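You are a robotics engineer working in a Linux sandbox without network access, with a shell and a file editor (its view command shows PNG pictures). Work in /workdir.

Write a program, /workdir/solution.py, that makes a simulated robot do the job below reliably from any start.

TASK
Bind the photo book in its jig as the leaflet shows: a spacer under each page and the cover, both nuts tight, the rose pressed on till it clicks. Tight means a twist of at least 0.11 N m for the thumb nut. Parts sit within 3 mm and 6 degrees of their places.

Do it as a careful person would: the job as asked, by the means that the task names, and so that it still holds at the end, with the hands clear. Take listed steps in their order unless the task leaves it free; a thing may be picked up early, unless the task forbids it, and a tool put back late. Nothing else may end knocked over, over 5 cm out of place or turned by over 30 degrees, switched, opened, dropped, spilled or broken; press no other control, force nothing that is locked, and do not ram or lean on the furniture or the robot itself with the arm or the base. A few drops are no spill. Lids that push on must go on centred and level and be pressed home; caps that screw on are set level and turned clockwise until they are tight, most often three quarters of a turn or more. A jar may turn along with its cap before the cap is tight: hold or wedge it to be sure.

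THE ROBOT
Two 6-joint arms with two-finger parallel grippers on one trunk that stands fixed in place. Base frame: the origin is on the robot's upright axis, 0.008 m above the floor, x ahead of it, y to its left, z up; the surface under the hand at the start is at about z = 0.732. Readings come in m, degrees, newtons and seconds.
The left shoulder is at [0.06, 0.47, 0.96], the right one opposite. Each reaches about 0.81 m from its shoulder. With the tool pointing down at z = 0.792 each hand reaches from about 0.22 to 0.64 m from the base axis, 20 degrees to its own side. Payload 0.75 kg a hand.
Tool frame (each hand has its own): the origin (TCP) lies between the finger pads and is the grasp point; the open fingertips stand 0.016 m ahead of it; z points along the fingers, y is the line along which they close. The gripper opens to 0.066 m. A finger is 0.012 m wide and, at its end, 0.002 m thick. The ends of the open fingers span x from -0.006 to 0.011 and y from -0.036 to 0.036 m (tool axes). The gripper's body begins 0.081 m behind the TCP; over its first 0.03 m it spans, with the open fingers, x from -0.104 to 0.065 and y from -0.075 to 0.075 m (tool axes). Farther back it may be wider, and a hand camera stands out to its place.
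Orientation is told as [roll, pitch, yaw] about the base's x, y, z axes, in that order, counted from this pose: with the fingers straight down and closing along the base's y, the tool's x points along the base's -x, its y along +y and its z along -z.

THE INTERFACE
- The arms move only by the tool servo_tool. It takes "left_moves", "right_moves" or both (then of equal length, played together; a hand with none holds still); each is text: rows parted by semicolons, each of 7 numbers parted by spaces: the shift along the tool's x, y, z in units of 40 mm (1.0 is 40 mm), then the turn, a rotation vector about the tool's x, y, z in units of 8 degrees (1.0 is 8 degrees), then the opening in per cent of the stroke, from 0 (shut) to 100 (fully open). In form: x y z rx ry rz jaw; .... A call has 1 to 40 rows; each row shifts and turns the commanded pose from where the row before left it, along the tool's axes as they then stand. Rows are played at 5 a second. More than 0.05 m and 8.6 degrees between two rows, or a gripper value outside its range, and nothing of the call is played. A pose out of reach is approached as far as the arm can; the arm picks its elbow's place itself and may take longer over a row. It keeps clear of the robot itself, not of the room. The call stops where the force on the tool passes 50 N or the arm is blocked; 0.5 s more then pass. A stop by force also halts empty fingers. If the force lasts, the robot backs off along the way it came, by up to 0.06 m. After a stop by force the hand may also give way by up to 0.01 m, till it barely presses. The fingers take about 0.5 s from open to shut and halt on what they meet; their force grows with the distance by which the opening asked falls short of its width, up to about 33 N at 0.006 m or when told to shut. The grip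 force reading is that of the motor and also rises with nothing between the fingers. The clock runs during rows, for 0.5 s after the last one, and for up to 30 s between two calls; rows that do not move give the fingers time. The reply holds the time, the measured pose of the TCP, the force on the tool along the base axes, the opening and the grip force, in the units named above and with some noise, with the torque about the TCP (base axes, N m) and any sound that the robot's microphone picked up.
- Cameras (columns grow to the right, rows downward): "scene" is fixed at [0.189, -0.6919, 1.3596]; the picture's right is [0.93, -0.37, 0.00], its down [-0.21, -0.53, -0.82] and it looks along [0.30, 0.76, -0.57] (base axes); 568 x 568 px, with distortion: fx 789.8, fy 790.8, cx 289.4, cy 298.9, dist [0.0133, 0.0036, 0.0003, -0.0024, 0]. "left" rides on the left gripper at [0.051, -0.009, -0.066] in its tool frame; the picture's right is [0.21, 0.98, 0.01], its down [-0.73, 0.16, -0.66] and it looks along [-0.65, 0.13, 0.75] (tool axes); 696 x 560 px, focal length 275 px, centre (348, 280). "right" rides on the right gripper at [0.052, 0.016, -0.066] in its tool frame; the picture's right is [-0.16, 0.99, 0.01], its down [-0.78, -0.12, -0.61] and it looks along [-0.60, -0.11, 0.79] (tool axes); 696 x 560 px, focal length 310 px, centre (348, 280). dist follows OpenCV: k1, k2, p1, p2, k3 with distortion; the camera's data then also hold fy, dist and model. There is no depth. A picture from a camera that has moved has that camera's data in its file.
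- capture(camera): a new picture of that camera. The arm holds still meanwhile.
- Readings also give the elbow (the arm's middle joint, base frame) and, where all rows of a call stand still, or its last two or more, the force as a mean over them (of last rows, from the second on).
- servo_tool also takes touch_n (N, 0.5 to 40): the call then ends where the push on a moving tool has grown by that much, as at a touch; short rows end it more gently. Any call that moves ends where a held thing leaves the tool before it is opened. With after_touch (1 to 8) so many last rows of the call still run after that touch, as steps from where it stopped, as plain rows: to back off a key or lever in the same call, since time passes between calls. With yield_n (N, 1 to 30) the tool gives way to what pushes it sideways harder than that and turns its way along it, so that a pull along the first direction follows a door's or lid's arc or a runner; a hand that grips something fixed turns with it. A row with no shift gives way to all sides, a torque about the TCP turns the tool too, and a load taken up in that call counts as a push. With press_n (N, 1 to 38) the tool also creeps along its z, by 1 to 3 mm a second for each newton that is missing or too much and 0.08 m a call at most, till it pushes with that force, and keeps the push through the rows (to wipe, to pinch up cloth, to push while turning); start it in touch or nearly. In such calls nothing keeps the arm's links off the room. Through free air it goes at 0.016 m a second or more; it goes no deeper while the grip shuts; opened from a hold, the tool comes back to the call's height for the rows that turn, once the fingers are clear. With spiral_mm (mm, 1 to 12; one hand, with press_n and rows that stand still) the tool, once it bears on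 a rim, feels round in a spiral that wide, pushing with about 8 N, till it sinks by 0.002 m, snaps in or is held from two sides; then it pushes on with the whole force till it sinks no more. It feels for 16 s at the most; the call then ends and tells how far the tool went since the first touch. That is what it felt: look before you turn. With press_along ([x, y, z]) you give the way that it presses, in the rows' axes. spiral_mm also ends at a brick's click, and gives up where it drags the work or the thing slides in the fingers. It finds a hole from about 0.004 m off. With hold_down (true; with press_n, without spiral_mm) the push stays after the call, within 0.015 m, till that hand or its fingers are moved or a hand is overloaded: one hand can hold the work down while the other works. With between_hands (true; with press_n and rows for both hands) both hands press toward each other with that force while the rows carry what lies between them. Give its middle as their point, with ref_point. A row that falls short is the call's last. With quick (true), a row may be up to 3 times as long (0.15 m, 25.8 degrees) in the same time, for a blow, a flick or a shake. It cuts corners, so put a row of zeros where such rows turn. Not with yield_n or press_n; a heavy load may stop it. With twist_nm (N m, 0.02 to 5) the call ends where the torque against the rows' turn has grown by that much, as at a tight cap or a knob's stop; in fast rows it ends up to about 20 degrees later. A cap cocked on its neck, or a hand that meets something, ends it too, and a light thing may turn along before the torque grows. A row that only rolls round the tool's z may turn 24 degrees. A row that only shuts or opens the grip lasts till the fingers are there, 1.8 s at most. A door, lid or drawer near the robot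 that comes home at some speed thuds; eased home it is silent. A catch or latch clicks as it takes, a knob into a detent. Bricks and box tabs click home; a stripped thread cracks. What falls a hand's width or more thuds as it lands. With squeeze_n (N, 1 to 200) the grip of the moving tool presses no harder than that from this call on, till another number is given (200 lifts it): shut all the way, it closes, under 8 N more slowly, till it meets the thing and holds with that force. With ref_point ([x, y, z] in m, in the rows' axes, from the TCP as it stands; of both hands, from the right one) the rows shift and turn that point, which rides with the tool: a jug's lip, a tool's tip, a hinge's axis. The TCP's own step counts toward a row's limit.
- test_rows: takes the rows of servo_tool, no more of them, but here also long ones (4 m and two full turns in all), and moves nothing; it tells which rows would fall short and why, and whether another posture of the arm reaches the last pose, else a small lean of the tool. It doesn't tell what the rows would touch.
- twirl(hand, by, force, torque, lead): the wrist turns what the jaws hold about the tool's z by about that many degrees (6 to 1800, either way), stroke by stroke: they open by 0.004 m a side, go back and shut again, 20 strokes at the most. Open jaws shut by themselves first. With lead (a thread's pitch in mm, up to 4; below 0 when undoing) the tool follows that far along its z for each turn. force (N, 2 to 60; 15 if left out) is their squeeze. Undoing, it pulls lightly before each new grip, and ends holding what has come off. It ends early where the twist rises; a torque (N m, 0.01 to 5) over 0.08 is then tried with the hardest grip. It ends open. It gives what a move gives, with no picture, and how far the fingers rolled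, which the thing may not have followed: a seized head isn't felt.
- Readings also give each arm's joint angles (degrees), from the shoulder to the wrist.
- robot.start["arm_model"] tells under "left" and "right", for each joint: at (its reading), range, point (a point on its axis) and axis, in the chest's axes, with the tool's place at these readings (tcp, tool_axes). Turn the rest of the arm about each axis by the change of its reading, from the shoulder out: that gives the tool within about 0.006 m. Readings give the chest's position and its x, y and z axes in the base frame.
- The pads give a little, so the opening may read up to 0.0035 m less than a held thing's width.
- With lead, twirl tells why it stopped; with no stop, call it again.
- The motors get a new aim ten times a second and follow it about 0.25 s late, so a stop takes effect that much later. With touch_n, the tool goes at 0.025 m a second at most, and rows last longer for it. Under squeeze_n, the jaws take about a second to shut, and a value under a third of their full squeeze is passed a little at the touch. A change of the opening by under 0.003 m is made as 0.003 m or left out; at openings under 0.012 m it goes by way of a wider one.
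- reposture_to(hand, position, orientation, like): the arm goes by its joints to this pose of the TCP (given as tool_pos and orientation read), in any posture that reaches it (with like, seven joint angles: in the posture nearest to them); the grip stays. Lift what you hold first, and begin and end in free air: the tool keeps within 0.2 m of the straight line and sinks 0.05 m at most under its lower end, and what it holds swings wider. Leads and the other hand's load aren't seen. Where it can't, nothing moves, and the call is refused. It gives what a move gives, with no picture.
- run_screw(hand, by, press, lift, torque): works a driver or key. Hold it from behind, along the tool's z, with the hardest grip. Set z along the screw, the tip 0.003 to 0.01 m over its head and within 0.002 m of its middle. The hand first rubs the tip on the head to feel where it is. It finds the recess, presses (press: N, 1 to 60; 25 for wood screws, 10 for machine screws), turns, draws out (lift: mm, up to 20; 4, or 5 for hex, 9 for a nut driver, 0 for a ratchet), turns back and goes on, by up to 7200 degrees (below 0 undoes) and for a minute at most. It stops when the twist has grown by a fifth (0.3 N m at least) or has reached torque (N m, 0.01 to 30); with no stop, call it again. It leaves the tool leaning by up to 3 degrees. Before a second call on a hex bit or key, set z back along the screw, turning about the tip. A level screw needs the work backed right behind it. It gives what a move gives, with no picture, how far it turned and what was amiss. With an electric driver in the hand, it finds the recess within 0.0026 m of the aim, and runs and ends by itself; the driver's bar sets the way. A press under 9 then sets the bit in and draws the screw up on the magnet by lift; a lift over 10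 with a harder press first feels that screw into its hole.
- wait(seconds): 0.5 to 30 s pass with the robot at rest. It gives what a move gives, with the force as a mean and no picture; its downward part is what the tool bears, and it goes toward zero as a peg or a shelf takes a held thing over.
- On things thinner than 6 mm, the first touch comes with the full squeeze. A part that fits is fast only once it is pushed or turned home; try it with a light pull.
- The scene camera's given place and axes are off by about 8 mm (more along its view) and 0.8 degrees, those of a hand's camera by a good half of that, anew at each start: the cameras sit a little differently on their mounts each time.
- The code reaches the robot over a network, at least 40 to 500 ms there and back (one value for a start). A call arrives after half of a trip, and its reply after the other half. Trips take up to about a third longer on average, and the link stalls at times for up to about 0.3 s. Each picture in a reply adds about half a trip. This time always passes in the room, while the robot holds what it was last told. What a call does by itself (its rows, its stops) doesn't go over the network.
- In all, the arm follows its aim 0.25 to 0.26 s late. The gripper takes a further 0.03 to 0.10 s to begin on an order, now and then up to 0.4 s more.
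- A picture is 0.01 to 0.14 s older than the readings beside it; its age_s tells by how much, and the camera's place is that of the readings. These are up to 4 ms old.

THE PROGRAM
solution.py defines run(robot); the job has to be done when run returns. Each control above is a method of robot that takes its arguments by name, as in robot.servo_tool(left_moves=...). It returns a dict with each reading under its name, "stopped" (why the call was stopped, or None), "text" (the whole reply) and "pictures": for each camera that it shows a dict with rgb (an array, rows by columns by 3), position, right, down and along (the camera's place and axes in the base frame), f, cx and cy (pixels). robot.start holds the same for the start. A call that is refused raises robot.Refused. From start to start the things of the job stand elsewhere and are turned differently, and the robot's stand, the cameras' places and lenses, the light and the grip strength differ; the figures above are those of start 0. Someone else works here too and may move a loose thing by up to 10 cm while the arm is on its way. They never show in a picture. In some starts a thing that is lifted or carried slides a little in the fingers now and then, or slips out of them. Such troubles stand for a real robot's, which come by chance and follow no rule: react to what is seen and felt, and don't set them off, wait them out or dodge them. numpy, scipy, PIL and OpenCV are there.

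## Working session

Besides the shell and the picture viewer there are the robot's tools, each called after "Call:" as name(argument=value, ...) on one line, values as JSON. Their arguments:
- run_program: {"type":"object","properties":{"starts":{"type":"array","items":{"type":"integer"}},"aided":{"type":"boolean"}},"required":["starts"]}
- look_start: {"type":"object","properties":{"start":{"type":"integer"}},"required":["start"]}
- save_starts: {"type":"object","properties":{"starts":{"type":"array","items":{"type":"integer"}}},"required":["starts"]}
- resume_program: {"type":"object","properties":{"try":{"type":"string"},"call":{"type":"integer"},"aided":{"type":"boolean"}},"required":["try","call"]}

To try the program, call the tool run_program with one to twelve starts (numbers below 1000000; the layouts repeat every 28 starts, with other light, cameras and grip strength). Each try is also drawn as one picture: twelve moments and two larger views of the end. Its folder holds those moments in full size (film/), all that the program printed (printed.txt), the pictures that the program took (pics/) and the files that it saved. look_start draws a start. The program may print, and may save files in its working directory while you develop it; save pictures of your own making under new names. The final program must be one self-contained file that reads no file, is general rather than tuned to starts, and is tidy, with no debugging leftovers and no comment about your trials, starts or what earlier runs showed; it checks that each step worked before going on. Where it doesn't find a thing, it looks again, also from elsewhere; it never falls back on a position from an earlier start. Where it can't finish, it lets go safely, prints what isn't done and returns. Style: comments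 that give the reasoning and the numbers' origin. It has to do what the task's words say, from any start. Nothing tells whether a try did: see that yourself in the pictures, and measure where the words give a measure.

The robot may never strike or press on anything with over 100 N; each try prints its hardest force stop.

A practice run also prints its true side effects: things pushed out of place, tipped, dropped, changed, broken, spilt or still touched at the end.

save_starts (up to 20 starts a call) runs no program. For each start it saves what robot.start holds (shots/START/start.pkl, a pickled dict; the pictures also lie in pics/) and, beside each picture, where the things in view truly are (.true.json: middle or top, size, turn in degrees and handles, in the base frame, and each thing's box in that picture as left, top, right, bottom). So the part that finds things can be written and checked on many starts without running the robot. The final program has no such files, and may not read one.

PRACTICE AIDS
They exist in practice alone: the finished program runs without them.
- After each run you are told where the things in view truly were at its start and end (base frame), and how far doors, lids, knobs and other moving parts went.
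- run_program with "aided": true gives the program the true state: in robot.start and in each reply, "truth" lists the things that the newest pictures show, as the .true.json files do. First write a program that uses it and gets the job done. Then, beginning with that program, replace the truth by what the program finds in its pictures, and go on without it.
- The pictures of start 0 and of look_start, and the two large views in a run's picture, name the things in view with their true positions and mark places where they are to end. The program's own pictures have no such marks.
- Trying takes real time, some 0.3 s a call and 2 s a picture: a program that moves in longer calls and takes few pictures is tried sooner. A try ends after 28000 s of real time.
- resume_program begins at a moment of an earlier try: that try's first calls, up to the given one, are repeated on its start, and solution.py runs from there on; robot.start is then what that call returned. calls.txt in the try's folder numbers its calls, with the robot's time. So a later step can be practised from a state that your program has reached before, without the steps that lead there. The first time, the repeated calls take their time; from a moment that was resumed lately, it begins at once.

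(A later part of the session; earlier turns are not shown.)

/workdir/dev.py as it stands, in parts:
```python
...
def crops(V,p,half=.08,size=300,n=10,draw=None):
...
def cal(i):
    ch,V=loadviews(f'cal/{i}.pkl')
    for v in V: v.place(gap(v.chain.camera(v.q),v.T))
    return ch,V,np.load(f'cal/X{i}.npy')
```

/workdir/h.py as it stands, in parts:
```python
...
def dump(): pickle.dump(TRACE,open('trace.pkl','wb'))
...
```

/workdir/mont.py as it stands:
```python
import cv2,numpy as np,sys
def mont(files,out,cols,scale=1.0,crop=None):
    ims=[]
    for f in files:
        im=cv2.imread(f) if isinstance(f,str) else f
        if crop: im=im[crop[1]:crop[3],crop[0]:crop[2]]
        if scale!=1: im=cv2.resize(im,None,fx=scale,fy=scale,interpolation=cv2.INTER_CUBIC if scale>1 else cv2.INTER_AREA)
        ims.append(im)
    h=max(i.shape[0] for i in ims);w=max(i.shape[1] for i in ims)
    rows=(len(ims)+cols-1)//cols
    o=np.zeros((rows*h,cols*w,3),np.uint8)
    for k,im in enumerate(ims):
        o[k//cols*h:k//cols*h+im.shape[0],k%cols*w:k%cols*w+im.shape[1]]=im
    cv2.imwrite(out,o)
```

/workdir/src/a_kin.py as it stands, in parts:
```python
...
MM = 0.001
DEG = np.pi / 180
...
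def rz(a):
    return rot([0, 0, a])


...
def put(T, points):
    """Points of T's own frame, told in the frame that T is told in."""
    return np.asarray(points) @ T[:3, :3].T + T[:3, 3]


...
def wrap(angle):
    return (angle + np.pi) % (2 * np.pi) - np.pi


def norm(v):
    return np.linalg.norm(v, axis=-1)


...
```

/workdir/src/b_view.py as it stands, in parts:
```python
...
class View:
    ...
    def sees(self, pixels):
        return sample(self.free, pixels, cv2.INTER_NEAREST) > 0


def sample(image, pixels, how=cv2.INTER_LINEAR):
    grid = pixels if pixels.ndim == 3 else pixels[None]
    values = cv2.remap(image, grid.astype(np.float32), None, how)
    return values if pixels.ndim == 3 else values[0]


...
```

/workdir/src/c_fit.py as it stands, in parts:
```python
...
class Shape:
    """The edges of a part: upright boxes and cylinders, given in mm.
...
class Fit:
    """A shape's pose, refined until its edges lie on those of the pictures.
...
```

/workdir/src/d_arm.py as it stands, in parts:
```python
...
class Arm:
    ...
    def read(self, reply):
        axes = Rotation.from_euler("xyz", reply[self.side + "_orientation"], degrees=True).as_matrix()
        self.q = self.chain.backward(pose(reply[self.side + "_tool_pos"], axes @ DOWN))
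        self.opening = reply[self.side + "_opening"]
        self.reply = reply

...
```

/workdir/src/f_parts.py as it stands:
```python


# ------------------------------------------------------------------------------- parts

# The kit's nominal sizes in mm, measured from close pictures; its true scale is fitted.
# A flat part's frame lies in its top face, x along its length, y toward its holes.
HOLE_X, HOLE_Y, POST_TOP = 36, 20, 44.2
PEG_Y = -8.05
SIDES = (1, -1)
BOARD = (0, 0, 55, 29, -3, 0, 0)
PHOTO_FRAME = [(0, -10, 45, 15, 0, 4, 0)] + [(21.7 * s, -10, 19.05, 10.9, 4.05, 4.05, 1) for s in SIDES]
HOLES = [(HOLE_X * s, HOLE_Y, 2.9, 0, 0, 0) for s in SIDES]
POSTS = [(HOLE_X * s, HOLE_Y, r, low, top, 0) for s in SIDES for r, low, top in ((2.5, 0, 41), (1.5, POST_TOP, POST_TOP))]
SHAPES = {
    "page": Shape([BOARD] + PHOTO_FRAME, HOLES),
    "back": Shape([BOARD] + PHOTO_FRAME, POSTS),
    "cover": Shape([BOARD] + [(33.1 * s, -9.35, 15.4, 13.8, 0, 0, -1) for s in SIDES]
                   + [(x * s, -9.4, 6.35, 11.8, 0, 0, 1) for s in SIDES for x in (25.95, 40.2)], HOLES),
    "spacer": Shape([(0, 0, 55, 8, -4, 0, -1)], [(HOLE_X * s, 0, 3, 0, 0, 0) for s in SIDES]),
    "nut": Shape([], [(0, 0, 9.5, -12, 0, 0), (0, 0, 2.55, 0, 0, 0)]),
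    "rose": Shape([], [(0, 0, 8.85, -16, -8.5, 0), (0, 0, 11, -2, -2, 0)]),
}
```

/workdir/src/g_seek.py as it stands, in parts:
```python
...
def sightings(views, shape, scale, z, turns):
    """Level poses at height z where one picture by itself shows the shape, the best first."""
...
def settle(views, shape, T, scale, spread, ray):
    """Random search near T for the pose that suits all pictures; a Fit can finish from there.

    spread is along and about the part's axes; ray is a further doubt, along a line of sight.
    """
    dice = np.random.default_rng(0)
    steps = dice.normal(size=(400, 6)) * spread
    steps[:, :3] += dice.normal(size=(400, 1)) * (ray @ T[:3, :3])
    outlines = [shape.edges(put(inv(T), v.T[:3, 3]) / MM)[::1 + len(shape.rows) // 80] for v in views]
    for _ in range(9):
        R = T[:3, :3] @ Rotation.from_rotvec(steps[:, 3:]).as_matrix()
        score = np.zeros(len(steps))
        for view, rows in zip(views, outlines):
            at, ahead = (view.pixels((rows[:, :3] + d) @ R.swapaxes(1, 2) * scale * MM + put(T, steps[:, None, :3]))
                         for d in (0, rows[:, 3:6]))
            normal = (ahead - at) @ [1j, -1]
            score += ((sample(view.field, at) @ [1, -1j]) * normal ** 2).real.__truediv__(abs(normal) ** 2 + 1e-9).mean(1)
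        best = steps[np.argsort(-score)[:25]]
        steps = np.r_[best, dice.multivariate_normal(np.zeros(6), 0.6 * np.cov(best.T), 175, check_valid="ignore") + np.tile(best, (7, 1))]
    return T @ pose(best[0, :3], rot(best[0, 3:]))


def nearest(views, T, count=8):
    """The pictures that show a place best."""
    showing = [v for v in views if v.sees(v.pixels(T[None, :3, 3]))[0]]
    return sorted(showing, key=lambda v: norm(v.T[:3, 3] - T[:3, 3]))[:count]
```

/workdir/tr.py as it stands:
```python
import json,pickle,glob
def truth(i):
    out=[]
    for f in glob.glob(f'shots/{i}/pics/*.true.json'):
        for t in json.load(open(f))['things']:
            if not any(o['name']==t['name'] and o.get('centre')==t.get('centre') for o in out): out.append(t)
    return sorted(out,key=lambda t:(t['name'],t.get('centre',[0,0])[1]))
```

View /workdir/v/a.png

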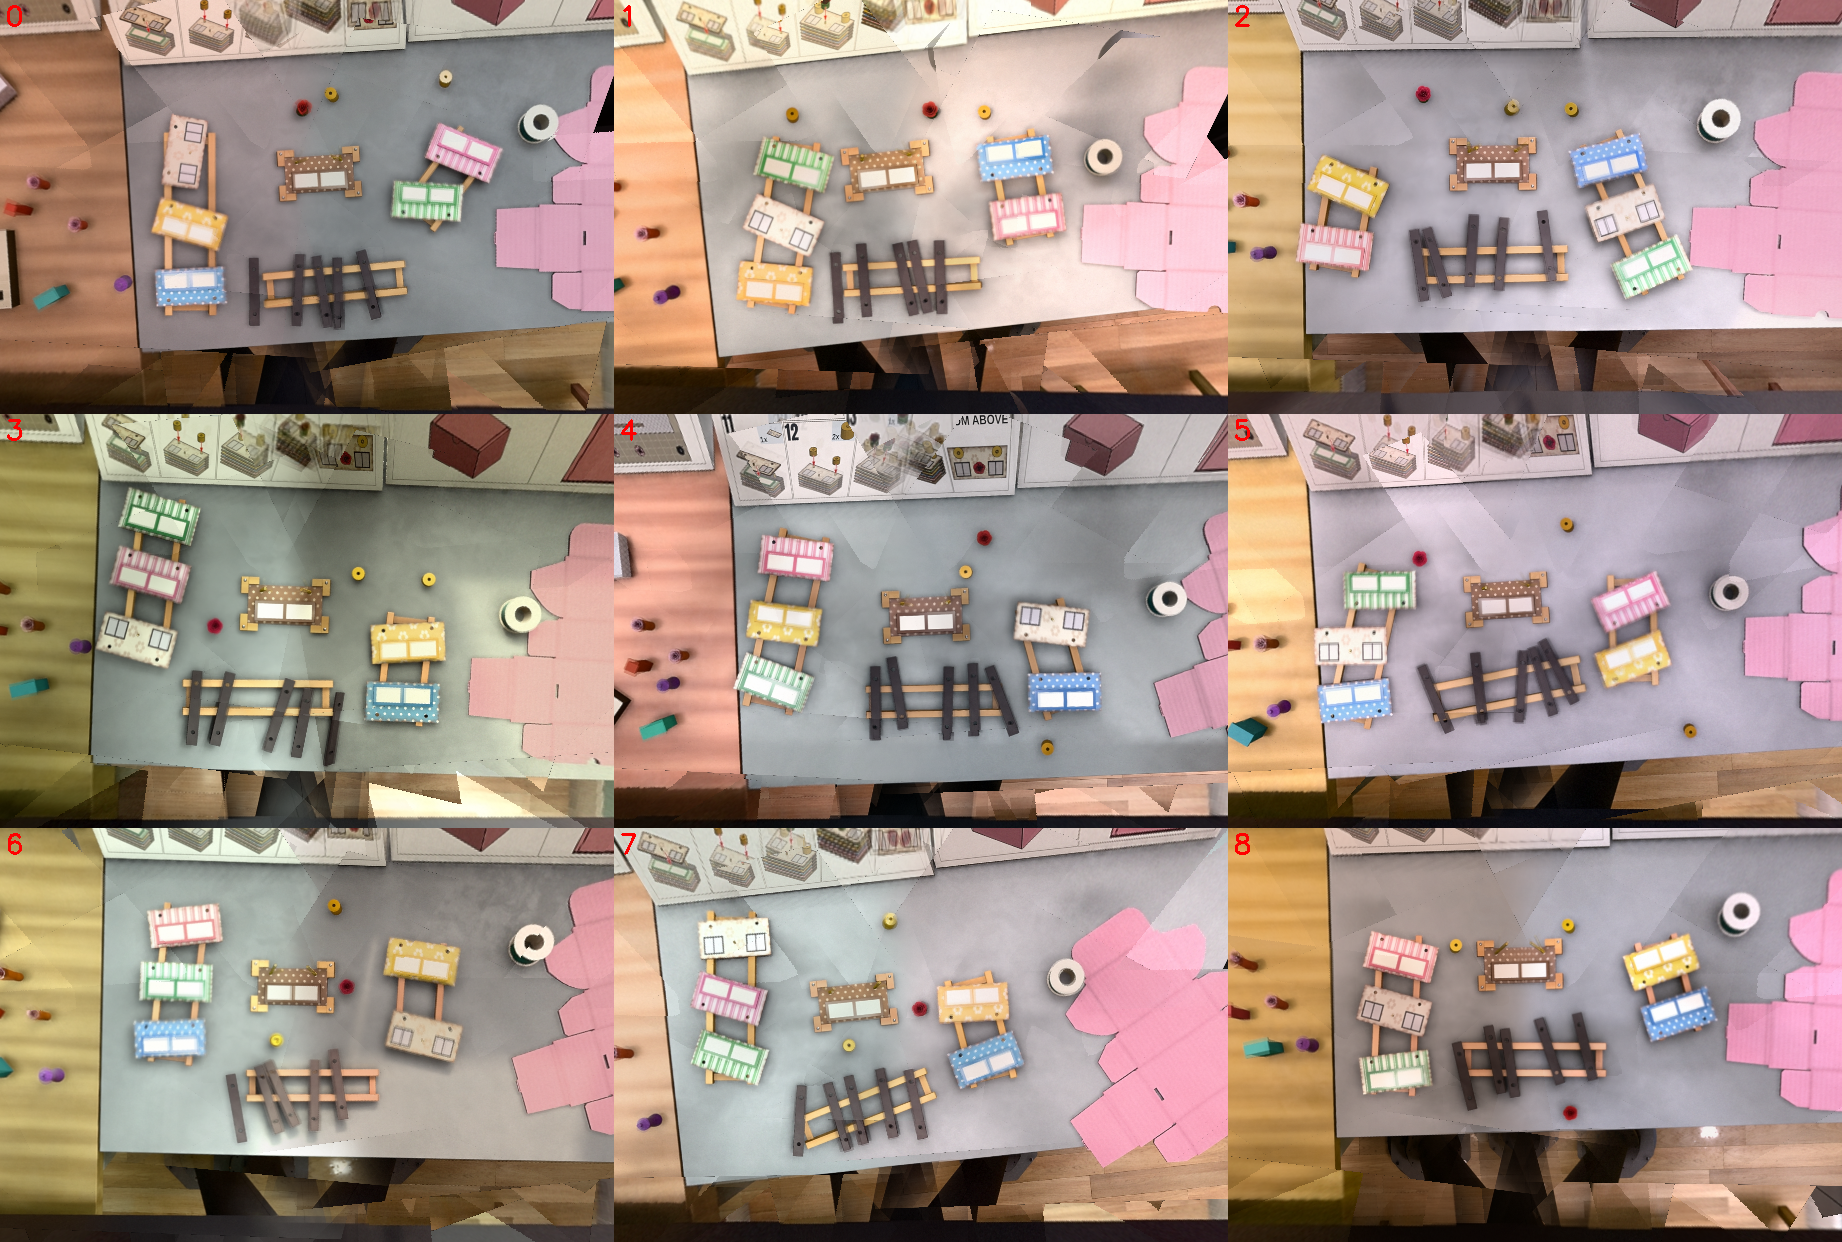

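View /workdir/v/b.png

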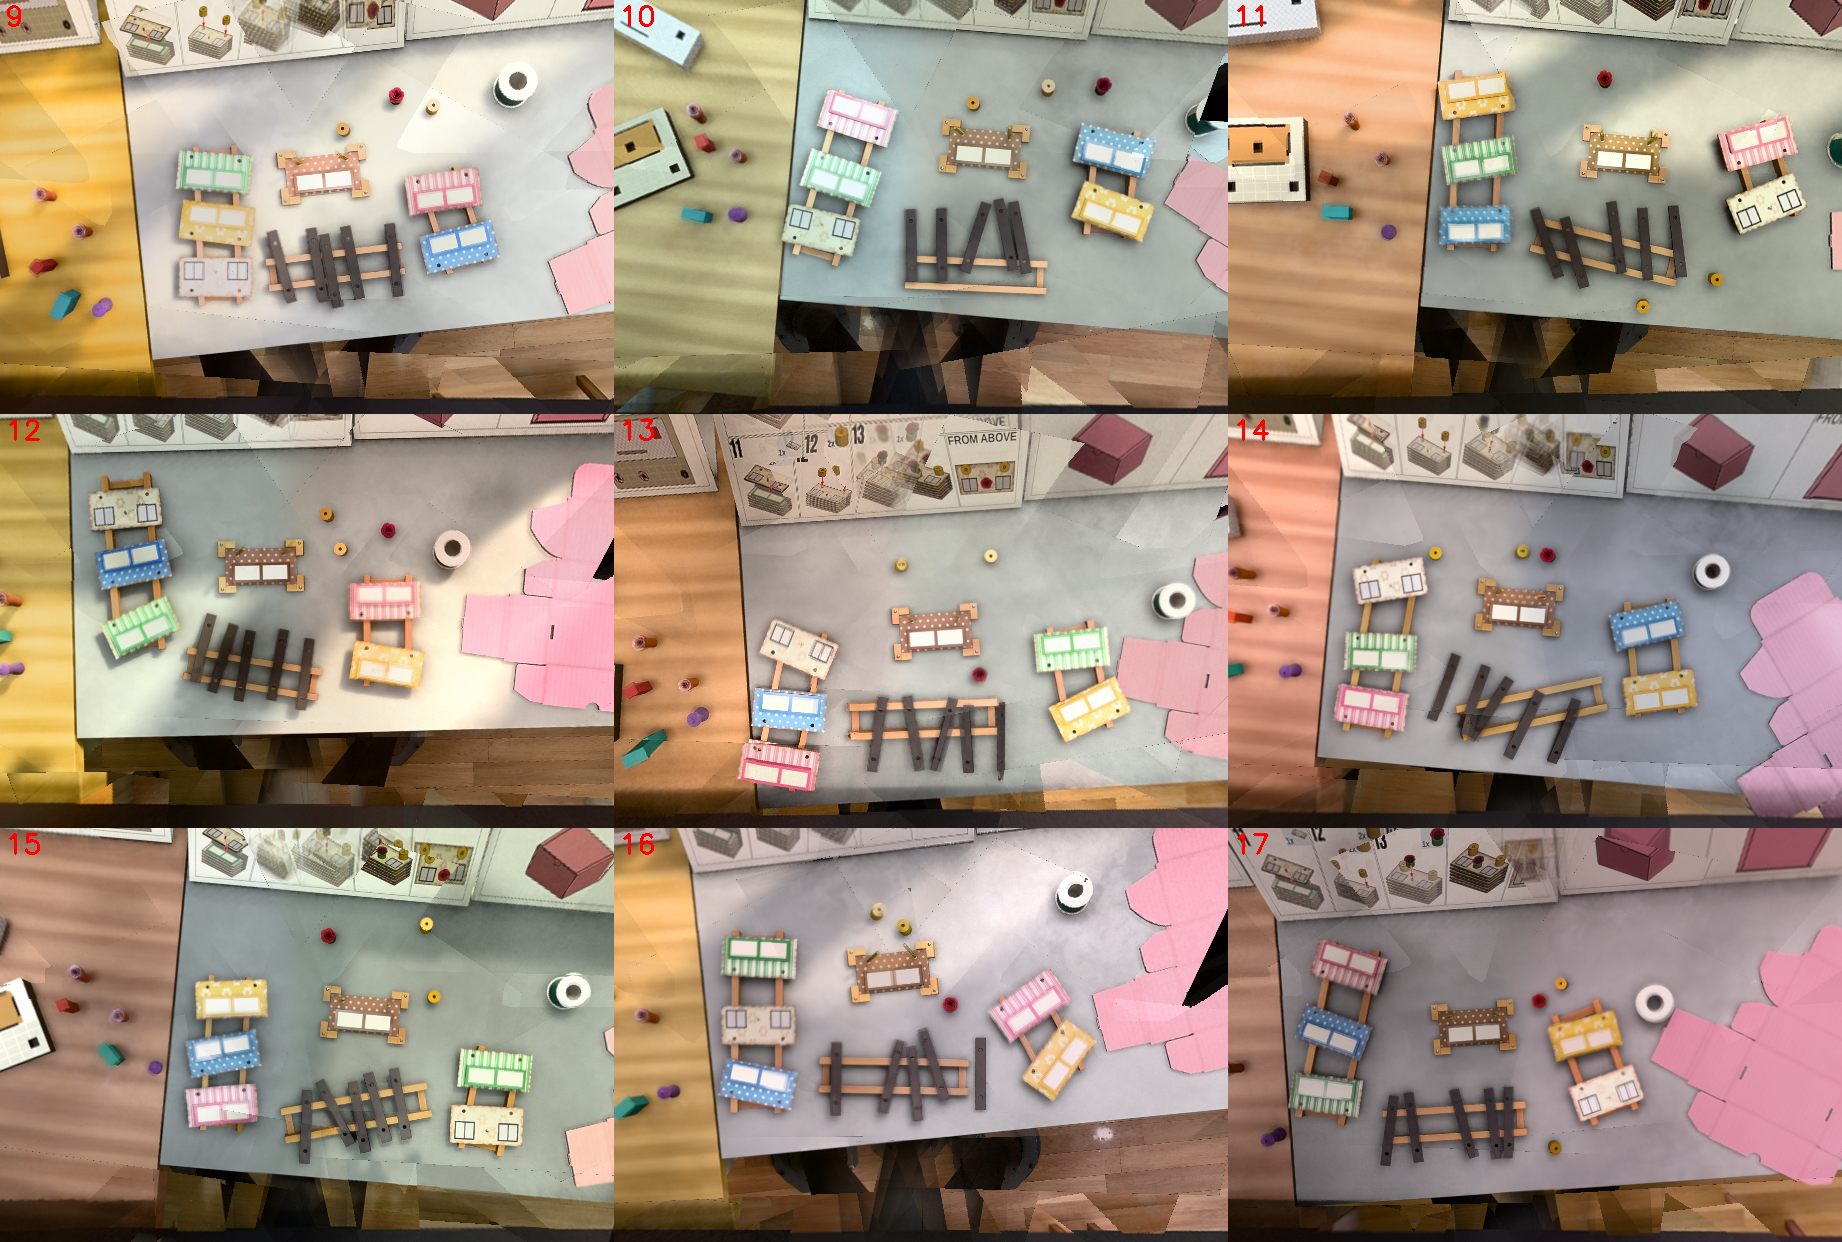

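```bash
cd /workdir && cat > t.py <<'E'
from dev import *
from tr import truth
ims=[]
for i,n in ((3,'rose button'),(6,'rose button'),(13,'rose button'),(16,'rose button'),(7,'thumb nut'),(6,'thumb nut')):
    ch,V,X=cal(i);tr=truth(i);t=[t for t in tr if t['name']==n][-1];print(t)
    ims+=crops(V,t['centre'],.022,220,8)
mont(ims,'v/a.png',8)
E
python t.py; ls v | head -80; ls runs/00[5-9]*/ runs/010*
```

```text
{'name': 'rose button', 'centre': [0.424, 0.119, 0.741], 'size': [0.024, 0.022, 0.016], 'yaw': 120.0, 'tilt': 0, 'foot_top_z': [0.733, 0.749], 'box': [309, 282, 323, 297]}
{'name': 'rose button', 'centre': [0.502, -0.081, 0.752], 'size': [0.022, 0.021, 0.015], 'yaw': 68.0, 'tilt': 0, 'foot_top_z': [0.744, 0.759], 'box': [242, 291, 253, 303]}
{'name': 'rose button', 'centre': [0.348, -0.111, 0.747], 'size': [0.023, 0.022, 0.015], 'yaw': -11.0, 'tilt': 0, 'foot_top_z': [0.739, 0.754], 'box': [273, 372, 291, 391]}
{'name': 'rose button', 'centre': [0.48, -0.072, 0.747], 'size': [0.023, 0.022, 0.016], 'yaw': 87.0, 'tilt': 0, 'foot_top_z': [0.739, 0.755], 'box': [328, 282, 343, 295]}
{'name': 'thumb nut', 'centre': [0.416, 0.085, 0.75], 'size': [0.018, 0.018, 0.011], 'yaw': -78.0, 'tilt': 0, 'foot_top_z': [0.745, 0.756], 'box': [313, 349, 327, 364]}
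{'name': 'thumb nut', 'centre': [0.422, 0.026, 0.75], 'size': [0.018, 0.018, 0.011], 'yaw': -135.0, 'tilt': 0, 'foot_top_z': [0.744, 0.756], 'box': [272, 330, 282, 341]}
a.png
b.png
runs/005_start0/:
calls.txt
film
film.png
log.pkl
pics
printed.txt
solution.py

runs/006_start0/:
calls.txt
film
film.png
pics
printed.txt
solution.py

runs/007_start0/:
calls.txt
film
film.png
log.pkl
pics
printed.txt
solution.py

runs/008_start0/:
calls.txt
film
film.png
log.pkl
pics
printed.txt
solution.py

runs/009_start0/:
calls.txt
film
film.png
out.txt
pics
printed.txt
solution.py

runs/010_start0:
calls.txt
film
film.png
log.pkl
pics
printed.txt
solution.py
```

View /workdir/v/a.png

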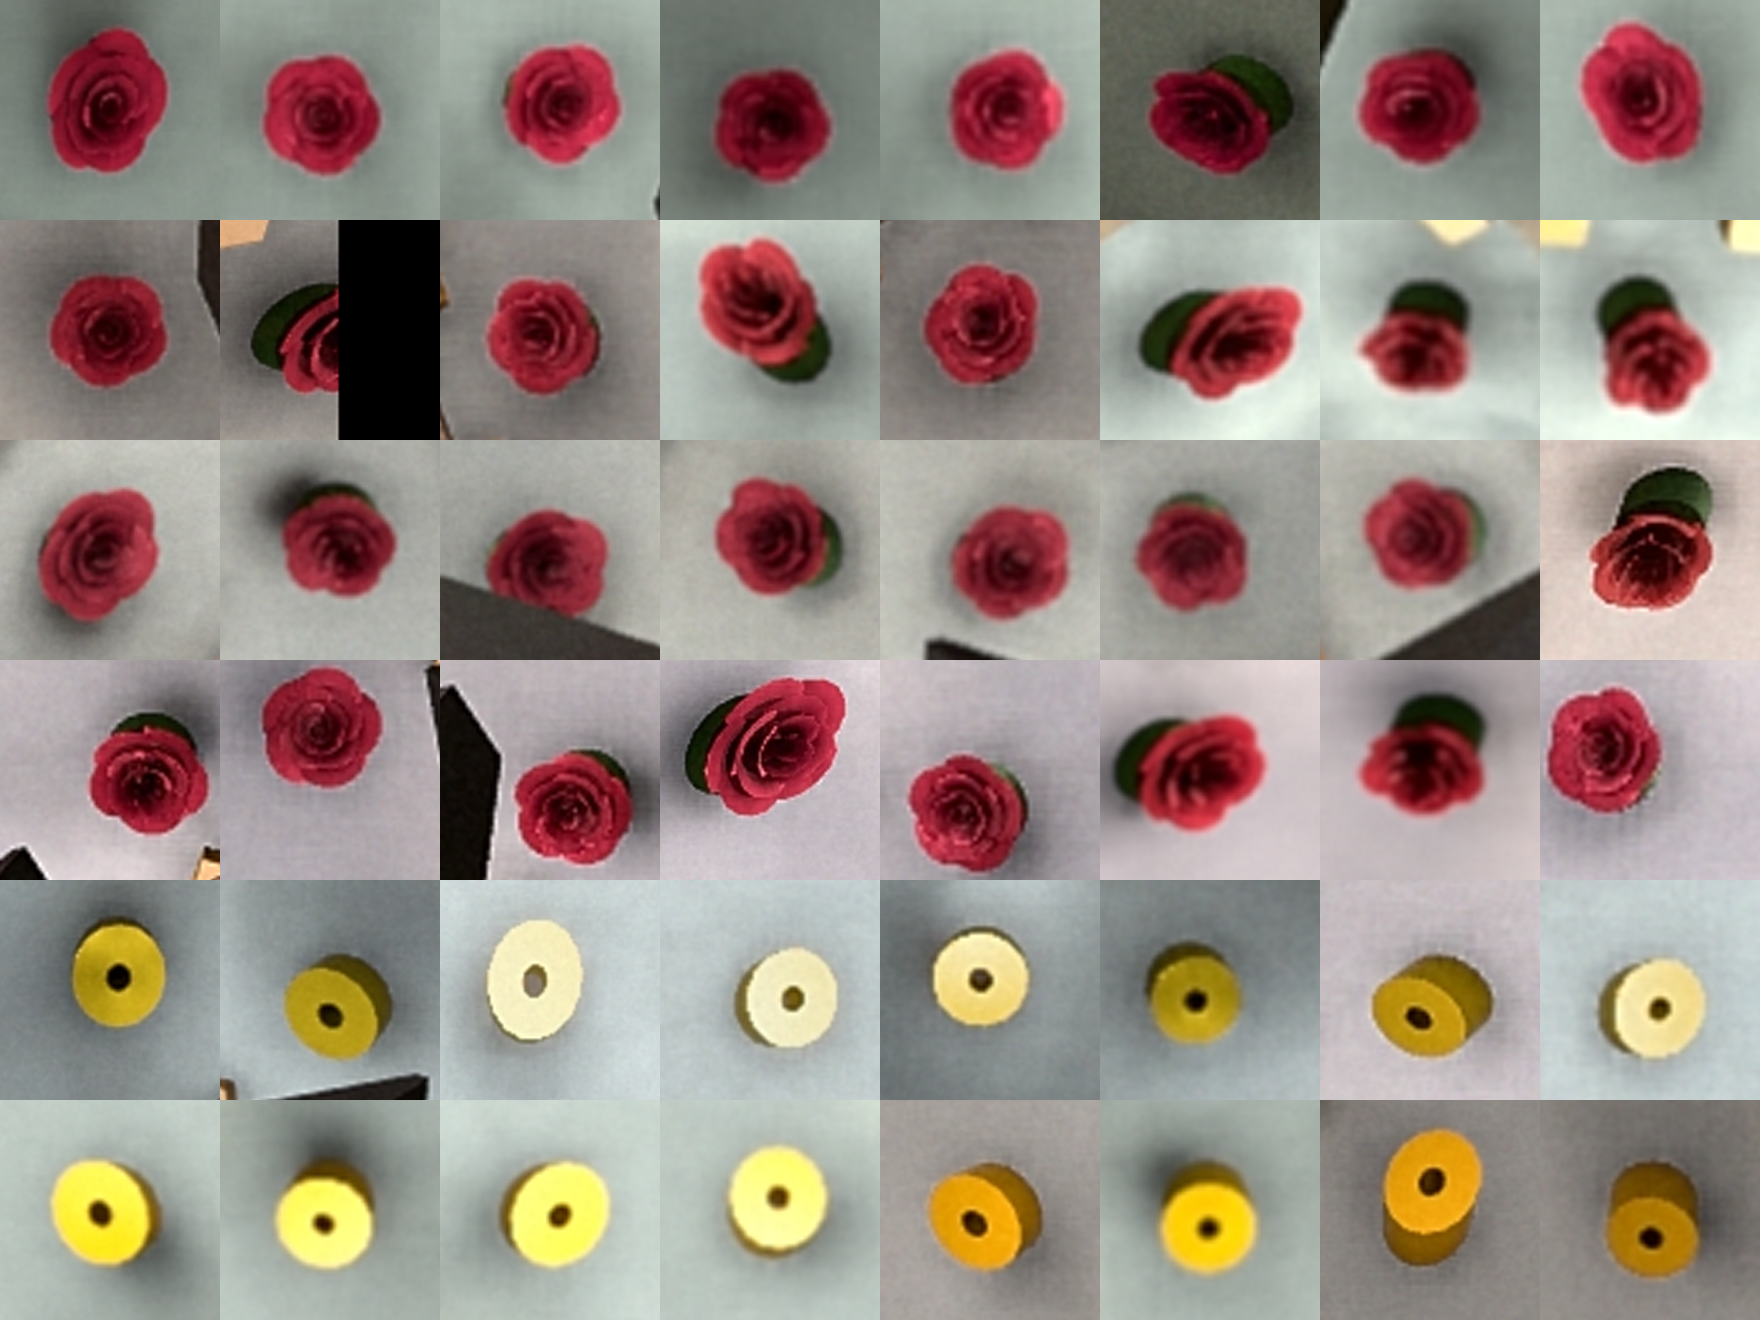

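```bash
cd /workdir && python - <<'E'
s=open('src/g_seek.py').read()
s=s.replace("""            score += ((sample(view.field, at) @ [1, -1j]) * normal ** 2).real.__truediv__(abs(normal) ** 2 + 1e-9).mean(1)
""","""            normal /= abs(normal) + 1e-9
            score += ((sample(view.field, at) @ [1, -1j]) * normal ** 2).real.mean(1)
""")
s=s.replace("""        steps = np.r_[best, dice.multivariate_normal(np.zeros(6), 0.6 * np.cov(best.T), 175, check_valid="ignore") + np.tile(best, (7, 1))]
""","""        jitter = dice.multivariate_normal(np.zeros(6), 0.6 * np.cov(best.T), 175, check_valid="ignore")
        steps = np.r_[best, np.tile(best, (7, 1)) + jitter]
""")
s+='''

def tint(views, kind, T, scale):
    """Hue (degrees), saturation and value of a part's top. A page's blank photos serve as white."""
    ring = np.array([rz(a)[:, 0] for a in range(12)]) * 6
    rim = np.array([[x, y, 4] for x in range(-40, 41, 10) for y in (-23, 3)])
    colours = []
    for view in views:
        pixels = view.pixels(put(T, (rim if kind == "page" else ring) * MM * scale))
        whites = view.pixels(put(T, np.r_[ring + [22, -10, 4], ring + [-22, -10, 4]] * MM * scale))
        if view.sees(pixels).any() and (kind != "page" or view.sees(whites).any()):
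            white = np.median(sample(view.rgb, whites)[view.sees(whites)], 0) if kind == "page" else 255
            colours.append(np.median(sample(view.rgb, pixels)[view.sees(pixels)], 0) / (white + 1))
    return cv2.cvtColor(np.float32([[np.median(colours or [np.zeros(3)], 0)]]), cv2.COLOR_RGB2HSV)[0, 0]


def find(views, kind, scale, z, count, scale_doubt=1e-4):
    """Fits of up to count parts of a kind that lie about at height z."""
    turns = {"spacer": np.arange(0, 180, 3), "nut": [0], "rose": [0]}.get(kind, np.arange(0, 360, 4))
    roll = 30 if kind == "spacer" else 3            # a strip may lean on its long edge
    spread = np.array([3 * MM, 2 * MM, 2 * MM, roll * DEG, 4 * DEG, 2 * DEG])
    fits = []
    for _, eye, T in sightings(views, SHAPES[kind], scale, z, np.array(turns) * DEG)[:120]:
        ray = (T[:3, 3] - eye) / norm(T[:3, 3] - eye)
        near = nearest(views, T)
        if len(near) < 2 or any(norm(np.cross(f.T[:3, 3] - eye, ray)) < 10 * MM for f in fits):
            continue
        T = settle(near, SHAPES[kind], T, scale, spread, ray * 7 * MM)
        fit = Fit(near, SHAPES[kind], T, scale, [5 * MM] * 3 + [6 * DEG] * 3 + [scale_doubt], (2, 1.5, 1, 0.7))
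        fit.tint = tint(near, kind, fit.T, scale)
        DBG.append((kind,fit))
        red = abs(wrap(fit.tint[0] * DEG + 0.2)) < 0.45 and fit.tint[1] > 0.5
        if (fit.quality > (0.5 if kind == "rose" else 0.76) and (kind not in ("nut", "rose") or red == (kind == "rose"))
                and all(norm(f.T[:3, 3] - fit.T[:3, 3]) > 8 * MM for f in fits)):
            fits.append(fit)
        if len(fits) == count:
            break
    return fits
DBG=[]
'''
open('src/g_seek.py','w').write(s)
s=open('src/f_parts.py').read()
s=s.replace("(0, 0, 9.5, -12, 0, 0)","(0, 0, 9.35, -12, 0, 0)").replace("(0, 0, 11, -2, -2, 0)","(0, 0, 11, -2, -2, -1)").replace("(0, 0, 8.85, -16, -8.5, 0), ","")
open('src/f_parts.py','w').write(s)
E
cat > t2.py <<'E'
from dev import *
from tr import truth
NM={'page':('book page','book back board'),'cover':('book cover',),'spacer':('spacer strip',),'nut':('thumb nut',),'rose':('rose button',)}
for i in map(int,sys.argv[1:]):
    ch,V,X=cal(i);tr=truth(i);t0=time.time()
    m=(abs(X[:,2]-.745)<.03)&(abs(X[:,1])<.3)&(X[:,0]<.55);z=np.median(X[m,2]);table=[t for t in tr if t['name']=='thumb nut'][0]['foot_top_z'][0]
    DBG.clear();P=find(V,'page',.97,z,5,.03);SC=np.mean([f.scale for f in P]);tb=min(f.T[2,3] for f in P)-.003
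    o=f'{i} z{(z-tb)/MM:.0f} sc{SC:.3f}±{np.std([f.scale for f in P]):.3f} '
    parts=[]
    for k,n in(('page',5),('cover',1),('spacer',5),('nut',2),('rose',1)):
        F=P if k=='page' else find(V,k,SC,tb+.012,n)
        bad=[f.quality for kk,f in DBG if kk==k and f not in F]
        o+=f'|{k[0]} {len(F)}{"!!" if len(F)<n else ""} q{min([f.quality for f in F]+[1]):.2f} bad{len(bad)}:{max(bad+[0]):.2f} '
        for f in F:
            d=min([norm(t['centre'][:2]-f.T[:2,3]) for t in tr if t['name'] in NM[k]]+[1])
            if d>.012:o+=f'(OFF {f.T[:3,3]}) '
            parts.append((k,f.T,f.tint))
        if k=='rose' and F:o+=f'{F[0].tint} h{(F[0].T[2,3]-tb)/MM/SC:.1f}'
        if k=='nut':o+=f'h{np.array([(f.T[2,3]-tb)/MM/SC for f in F]).round(1)}'
    print(o,'%.0fs'%(time.time()-t0))
    print('     ',' '.join('%.0f/%.2f/%.2f:%.2f'%(*f.tint,Fit(nearest(V,f.T),Shape([],POSTS),f.T,SC,[1e-4]*7,(1,)).quality) for f in sorted(P,key=lambda f:f.tint[0])),flush=True)
    pickle.dump((parts,SC,tb),open(f'cal/parts{i}.pkl','wb'))
E
export OMP_NUM_THREADS=1; (python t2.py 0 1 2 3 4 5 6 7 8 >o1 2>&1 & python t2.py 9 10 11 12 13 14 15 16 17 >o2 2>&1; wait); cat o1 o2
```

```text
0 z11 sc0.930±0.002 |p 5 q0.90 bad8:0.62 (OFF [ 0.48 -0.04  0.74]) |c 1 q0.95 bad0:0.00 |s 5 q0.87 bad0:0.00 |n 2 q0.97 bad0:0.00 h[12.4 12.7]|r 1 q0.67 bad1:0.85 [2.91 0.88 0.5 ] h15.2 6s
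      21/0.34/0.61:0.89 40/0.68/0.98:0.49 128/0.47/0.69:0.51 207/0.77/0.79:0.32 333/0.45/0.97:0.44
1 z12 sc0.988±0.001 |p 5 q0.87 bad0:0.00 (OFF [0.48 0.03 0.75]) |c 1 q0.93 bad0:0.00 |s 5 q0.83 bad0:0.00 |n 2 q0.91 bad1:0.67 h[11.7 12.3]|r 1 q0.63 bad6:0.91 [2.25 0.8  0.52] h14.9 5s
      28/0.60/0.59:0.79 39/0.67/1.00:0.35 128/0.52/0.72:0.37 212/0.65/0.97:0.39 338/0.47/0.97:0.42
2 z13 sc0.972±0.001 |p 5 q0.92 bad1:0.67 (OFF [0.49 0.04 0.75]) |c 1 q0.97 bad0:0.00 |s 5 q0.90 bad0:0.00 |n 2 q0.98 bad0:0.00 h[11.7 11.6]|r 1 q0.76 bad1:0.74 [346.92   0.82   0.46] h13.0 5s
      20/0.44/0.55:0.91 45/0.67/0.98:0.38 143/0.48/0.77:0.39 219/0.51/1.00:0.33 352/0.38/0.99:0.34
3 z11 sc0.998±0.002 |p 5 q0.89 bad0:0.00 |c 1 q0.95 bad0:0.00 |s 5 q0.90 bad0:0.00 |n 2 q0.97 bad0:0.00 h[11.3 10.9]|r 1 q0.86 bad0:0.00 [348.2    0.87   0.46] h15.5 5s
      33/0.38/0.58:0.87 41/0.59/0.94:0.47 134/0.52/0.49:0.45 205/0.58/0.74:0.32 337/0.46/0.76:0.43
4 z13 sc0.973±0.002 |p 5 q0.90 bad0:0.00 (OFF [ 0.44 -0.03  0.73]) |c 1 q0.96 bad0:0.00 |s 5 q0.95 bad0:0.00 |n 2 q0.96 bad2:0.70 h[11.8 12.6]|r 1 q0.73 bad1:0.93 [358.8    0.78   0.37] h14.0 5s
      16/0.38/0.43:0.86 45/0.70/0.92:0.42 145/0.51/0.59:0.55 215/0.57/0.74:0.43 343/0.43/0.86:0.35
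5 z11 sc0.945±0.001 |p 5 q0.90 bad0:0.00 (OFF [0.46 0.02 0.75]) |c 1 q0.95 bad0:0.00 |s 5 q0.90 bad0:0.00 |n 2 q0.96 bad3:0.68 h[12.1 10.7]|r 1 q0.73 bad2:0.78 [346.91   0.83   0.55] h14.6 5s
      24/0.43/0.54:0.84 40/0.67/0.99:0.35 135/0.43/0.66:0.51 212/0.63/0.96:0.35 334/0.47/0.97:0.54
6 z11 sc0.945±0.001 |p 5 q0.86 bad3:0.67 (OFF [0.5  0.   0.75]) |c 1 q0.96 bad0:0.00 |s 4!! q0.78 bad71:0.94 |n 2 q0.95 bad0:0.00 h[11.4 13. ]|r 1 q0.83 bad0:0.00 [355.62   0.75   0.48] h15.8 12s
      1/0.34/0.93:0.24 24/0.41/0.52:0.89 48/0.39/0.98:0.27 142/0.44/0.64:0.43 212/0.56/0.90:0.42
7 z11 sc0.946±0.001 |p 5 q0.89 bad0:0.00 (OFF [0.48 0.08 0.75]) |c 1 q0.93 bad0:0.00 |s 5 q0.90 bad0:0.00 |n 2 q0.98 bad0:0.00 h[11.9 12.6]|r 1 q0.64 bad0:0.00 [353.39   0.75   0.47] h15.9 5s
      22/0.47/0.60:0.87 34/0.43/0.99:0.49 124/0.40/0.72:0.39 209/0.58/0.82:0.50 333/0.38/0.92:0.39
8 z13 sc0.938±0.002 |p 5 q0.83 bad8:0.59 (OFF [0.54 0.   0.74]) |c 1 q0.95 bad0:0.00 |s 5 q0.87 bad0:0.00 |n 2 q0.95 bad2:0.63 h[11.7 12. ]|r 1 q0.74 bad1:0.83 [1.06 0.9  0.43] h17.7 6s
      23/0.52/0.48:0.75 43/0.52/0.99:0.38 137/0.38/0.63:0.56 211/0.53/0.81:0.44 347/0.43/0.94:0.29
9 z12 sc0.992±0.001 |p 5 q0.88 bad0:0.00 (OFF [ 0.48 -0.04  0.75]) |c 1 q0.95 bad0:0.00 |s 5 q0.83 bad0:0.00 |n 2 q0.96 bad0:0.00 h[11.8 11.8]|r 1 q0.73 bad2:0.81 [352.25   0.74   0.55] h12.9 5s
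      16/0.40/0.86:0.86 38/0.40/0.99:0.43 139/0.47/0.81:0.43 214/0.61/1.00:0.38 345/0.40/0.98:0.36
10 z11 sc0.996±0.001 |p 5 q0.90 bad5:0.66 (OFF [ 0.52 -0.12  0.73]) |c 1 q0.96 bad0:0.00 |s 5 q0.82 bad0:0.00 |n 2 q0.97 bad0:0.00 h[11.2 12. ]|r 1 q0.75 bad0:0.00 [339.47   0.82   0.36] h14.0 5s
      18/0.18/0.68:0.91 41/0.52/0.98:0.32 133/0.43/0.77:0.47 206/0.54/0.90:0.32 343/0.38/0.97:0.40
11 z15 sc0.975±0.001 |p 5 q0.94 bad18:0.72 (OFF [ 0.51 -0.15  0.74]) |c 1 q0.95 bad0:0.00 |s 5 q0.95 bad0:0.00 |n 2 q0.97 bad0:0.00 h[12.  10.9]|r 1 q0.78 bad0:0.00 [359.67   0.85   0.42] h13.7 7s
      33/0.54/0.59:0.93 38/0.54/0.99:0.39 133/0.61/0.62:0.46 207/0.72/0.79:0.41 341/0.41/1.00:0.38
12 z9 sc0.960±0.001 |p 5 q0.91 bad3:0.73 (OFF [0.51 0.05 0.75]) |c 1 q0.94 bad0:0.00 |s 5 q0.91 bad0:0.00 |n 2 q0.98 bad0:0.00 h[12.1 12.2]|r 1 q0.76 bad0:0.00 [346.15   0.87   0.44] h14.2 5s
      20/0.53/0.50:0.88 40/0.54/0.99:0.42 132/0.47/0.84:0.39 215/0.79/0.84:0.41 348/0.39/0.99:0.49
13 z11 sc0.969±0.002 |p 5 q0.86 bad45:0.87 (OFF [ 0.41 -0.04  0.74]) |c 1 q0.97 bad0:0.00 |s 5 q0.77 bad51:0.73 (OFF [0.62 0.38 0.74]) |n 2 q0.92 bad0:0.00 h[12.4 11.8]|r 1 q0.73 bad2:0.80 [351.79   0.74   0.45] h14.9 14s
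      13/0.36/0.68:0.86 43/0.51/0.99:0.23 120/0.40/0.83:0.38 210/0.72/0.87:0.42 339/0.52/0.97:0.50
14 z12 sc0.961±0.001 |p 5 q0.86 bad0:0.00 (OFF [0.45 0.   0.74]) |c 1 q0.92 bad0:0.00 |s 5 q0.87 bad0:0.00 |n 2 q0.94 bad0:0.00 h[10.9 11.4]|r 1 q0.65 bad6:0.89 [352.29   0.88   0.48] h14.4 5s
      18/0.43/0.55:0.86 39/0.70/0.98:0.38 124/0.42/0.61:0.45 206/0.68/0.77:0.43 333/0.52/0.92:0.32
15 z13 sc0.964±0.001 |p 5 q0.90 bad1:0.62 (OFF [ 0.46 -0.11  0.73]) |c 1 q0.95 bad0:0.00 |s 5 q0.87 bad0:0.00 |n 2 q0.98 bad0:0.00 h[11.8 11.9]|r 1 q0.72 bad0:0.00 [1.54 0.78 0.39] h13.9 5s
      15/0.33/0.55:0.90 41/0.76/0.95:0.33 126/0.47/0.72:0.37 211/0.55/0.78:0.44 333/0.52/0.84:0.46
16 z10 sc0.989±0.003 |p 5 q0.85 bad0:0.00 (OFF [0.52 0.02 0.74]) |c 1 q0.92 bad0:0.00 |s 5 q0.85 bad0:0.00 |n 2 q0.89 bad3:0.68 h[12.1 12.5]|r 1 q0.69 bad1:0.84 [352.23   0.81   0.5 ] h15.8 5s
      25/0.47/0.61:0.83 38/0.50/0.98:0.44 133/0.50/0.57:0.42 211/0.61/0.74:0.36 336/0.39/0.95:0.43
17 z13 sc0.931±0.001 |p 5 q0.87 bad0:0.00 (OFF [0.44 0.07 0.74]) |c 1 q0.93 bad0:0.00 |s 5 q0.87 bad0:0.00 |n 2 q0.93 bad1:0.63 h[12.4 11.2]|r 1 q0.64 bad1:0.55 [357.61   0.88   0.45] h15.0 5s
      24/0.58/0.40:0.89 44/0.66/0.93:0.38 143/0.36/0.60:0.40 214/0.67/0.73:0.44 345/0.44/0.82:0.41
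```

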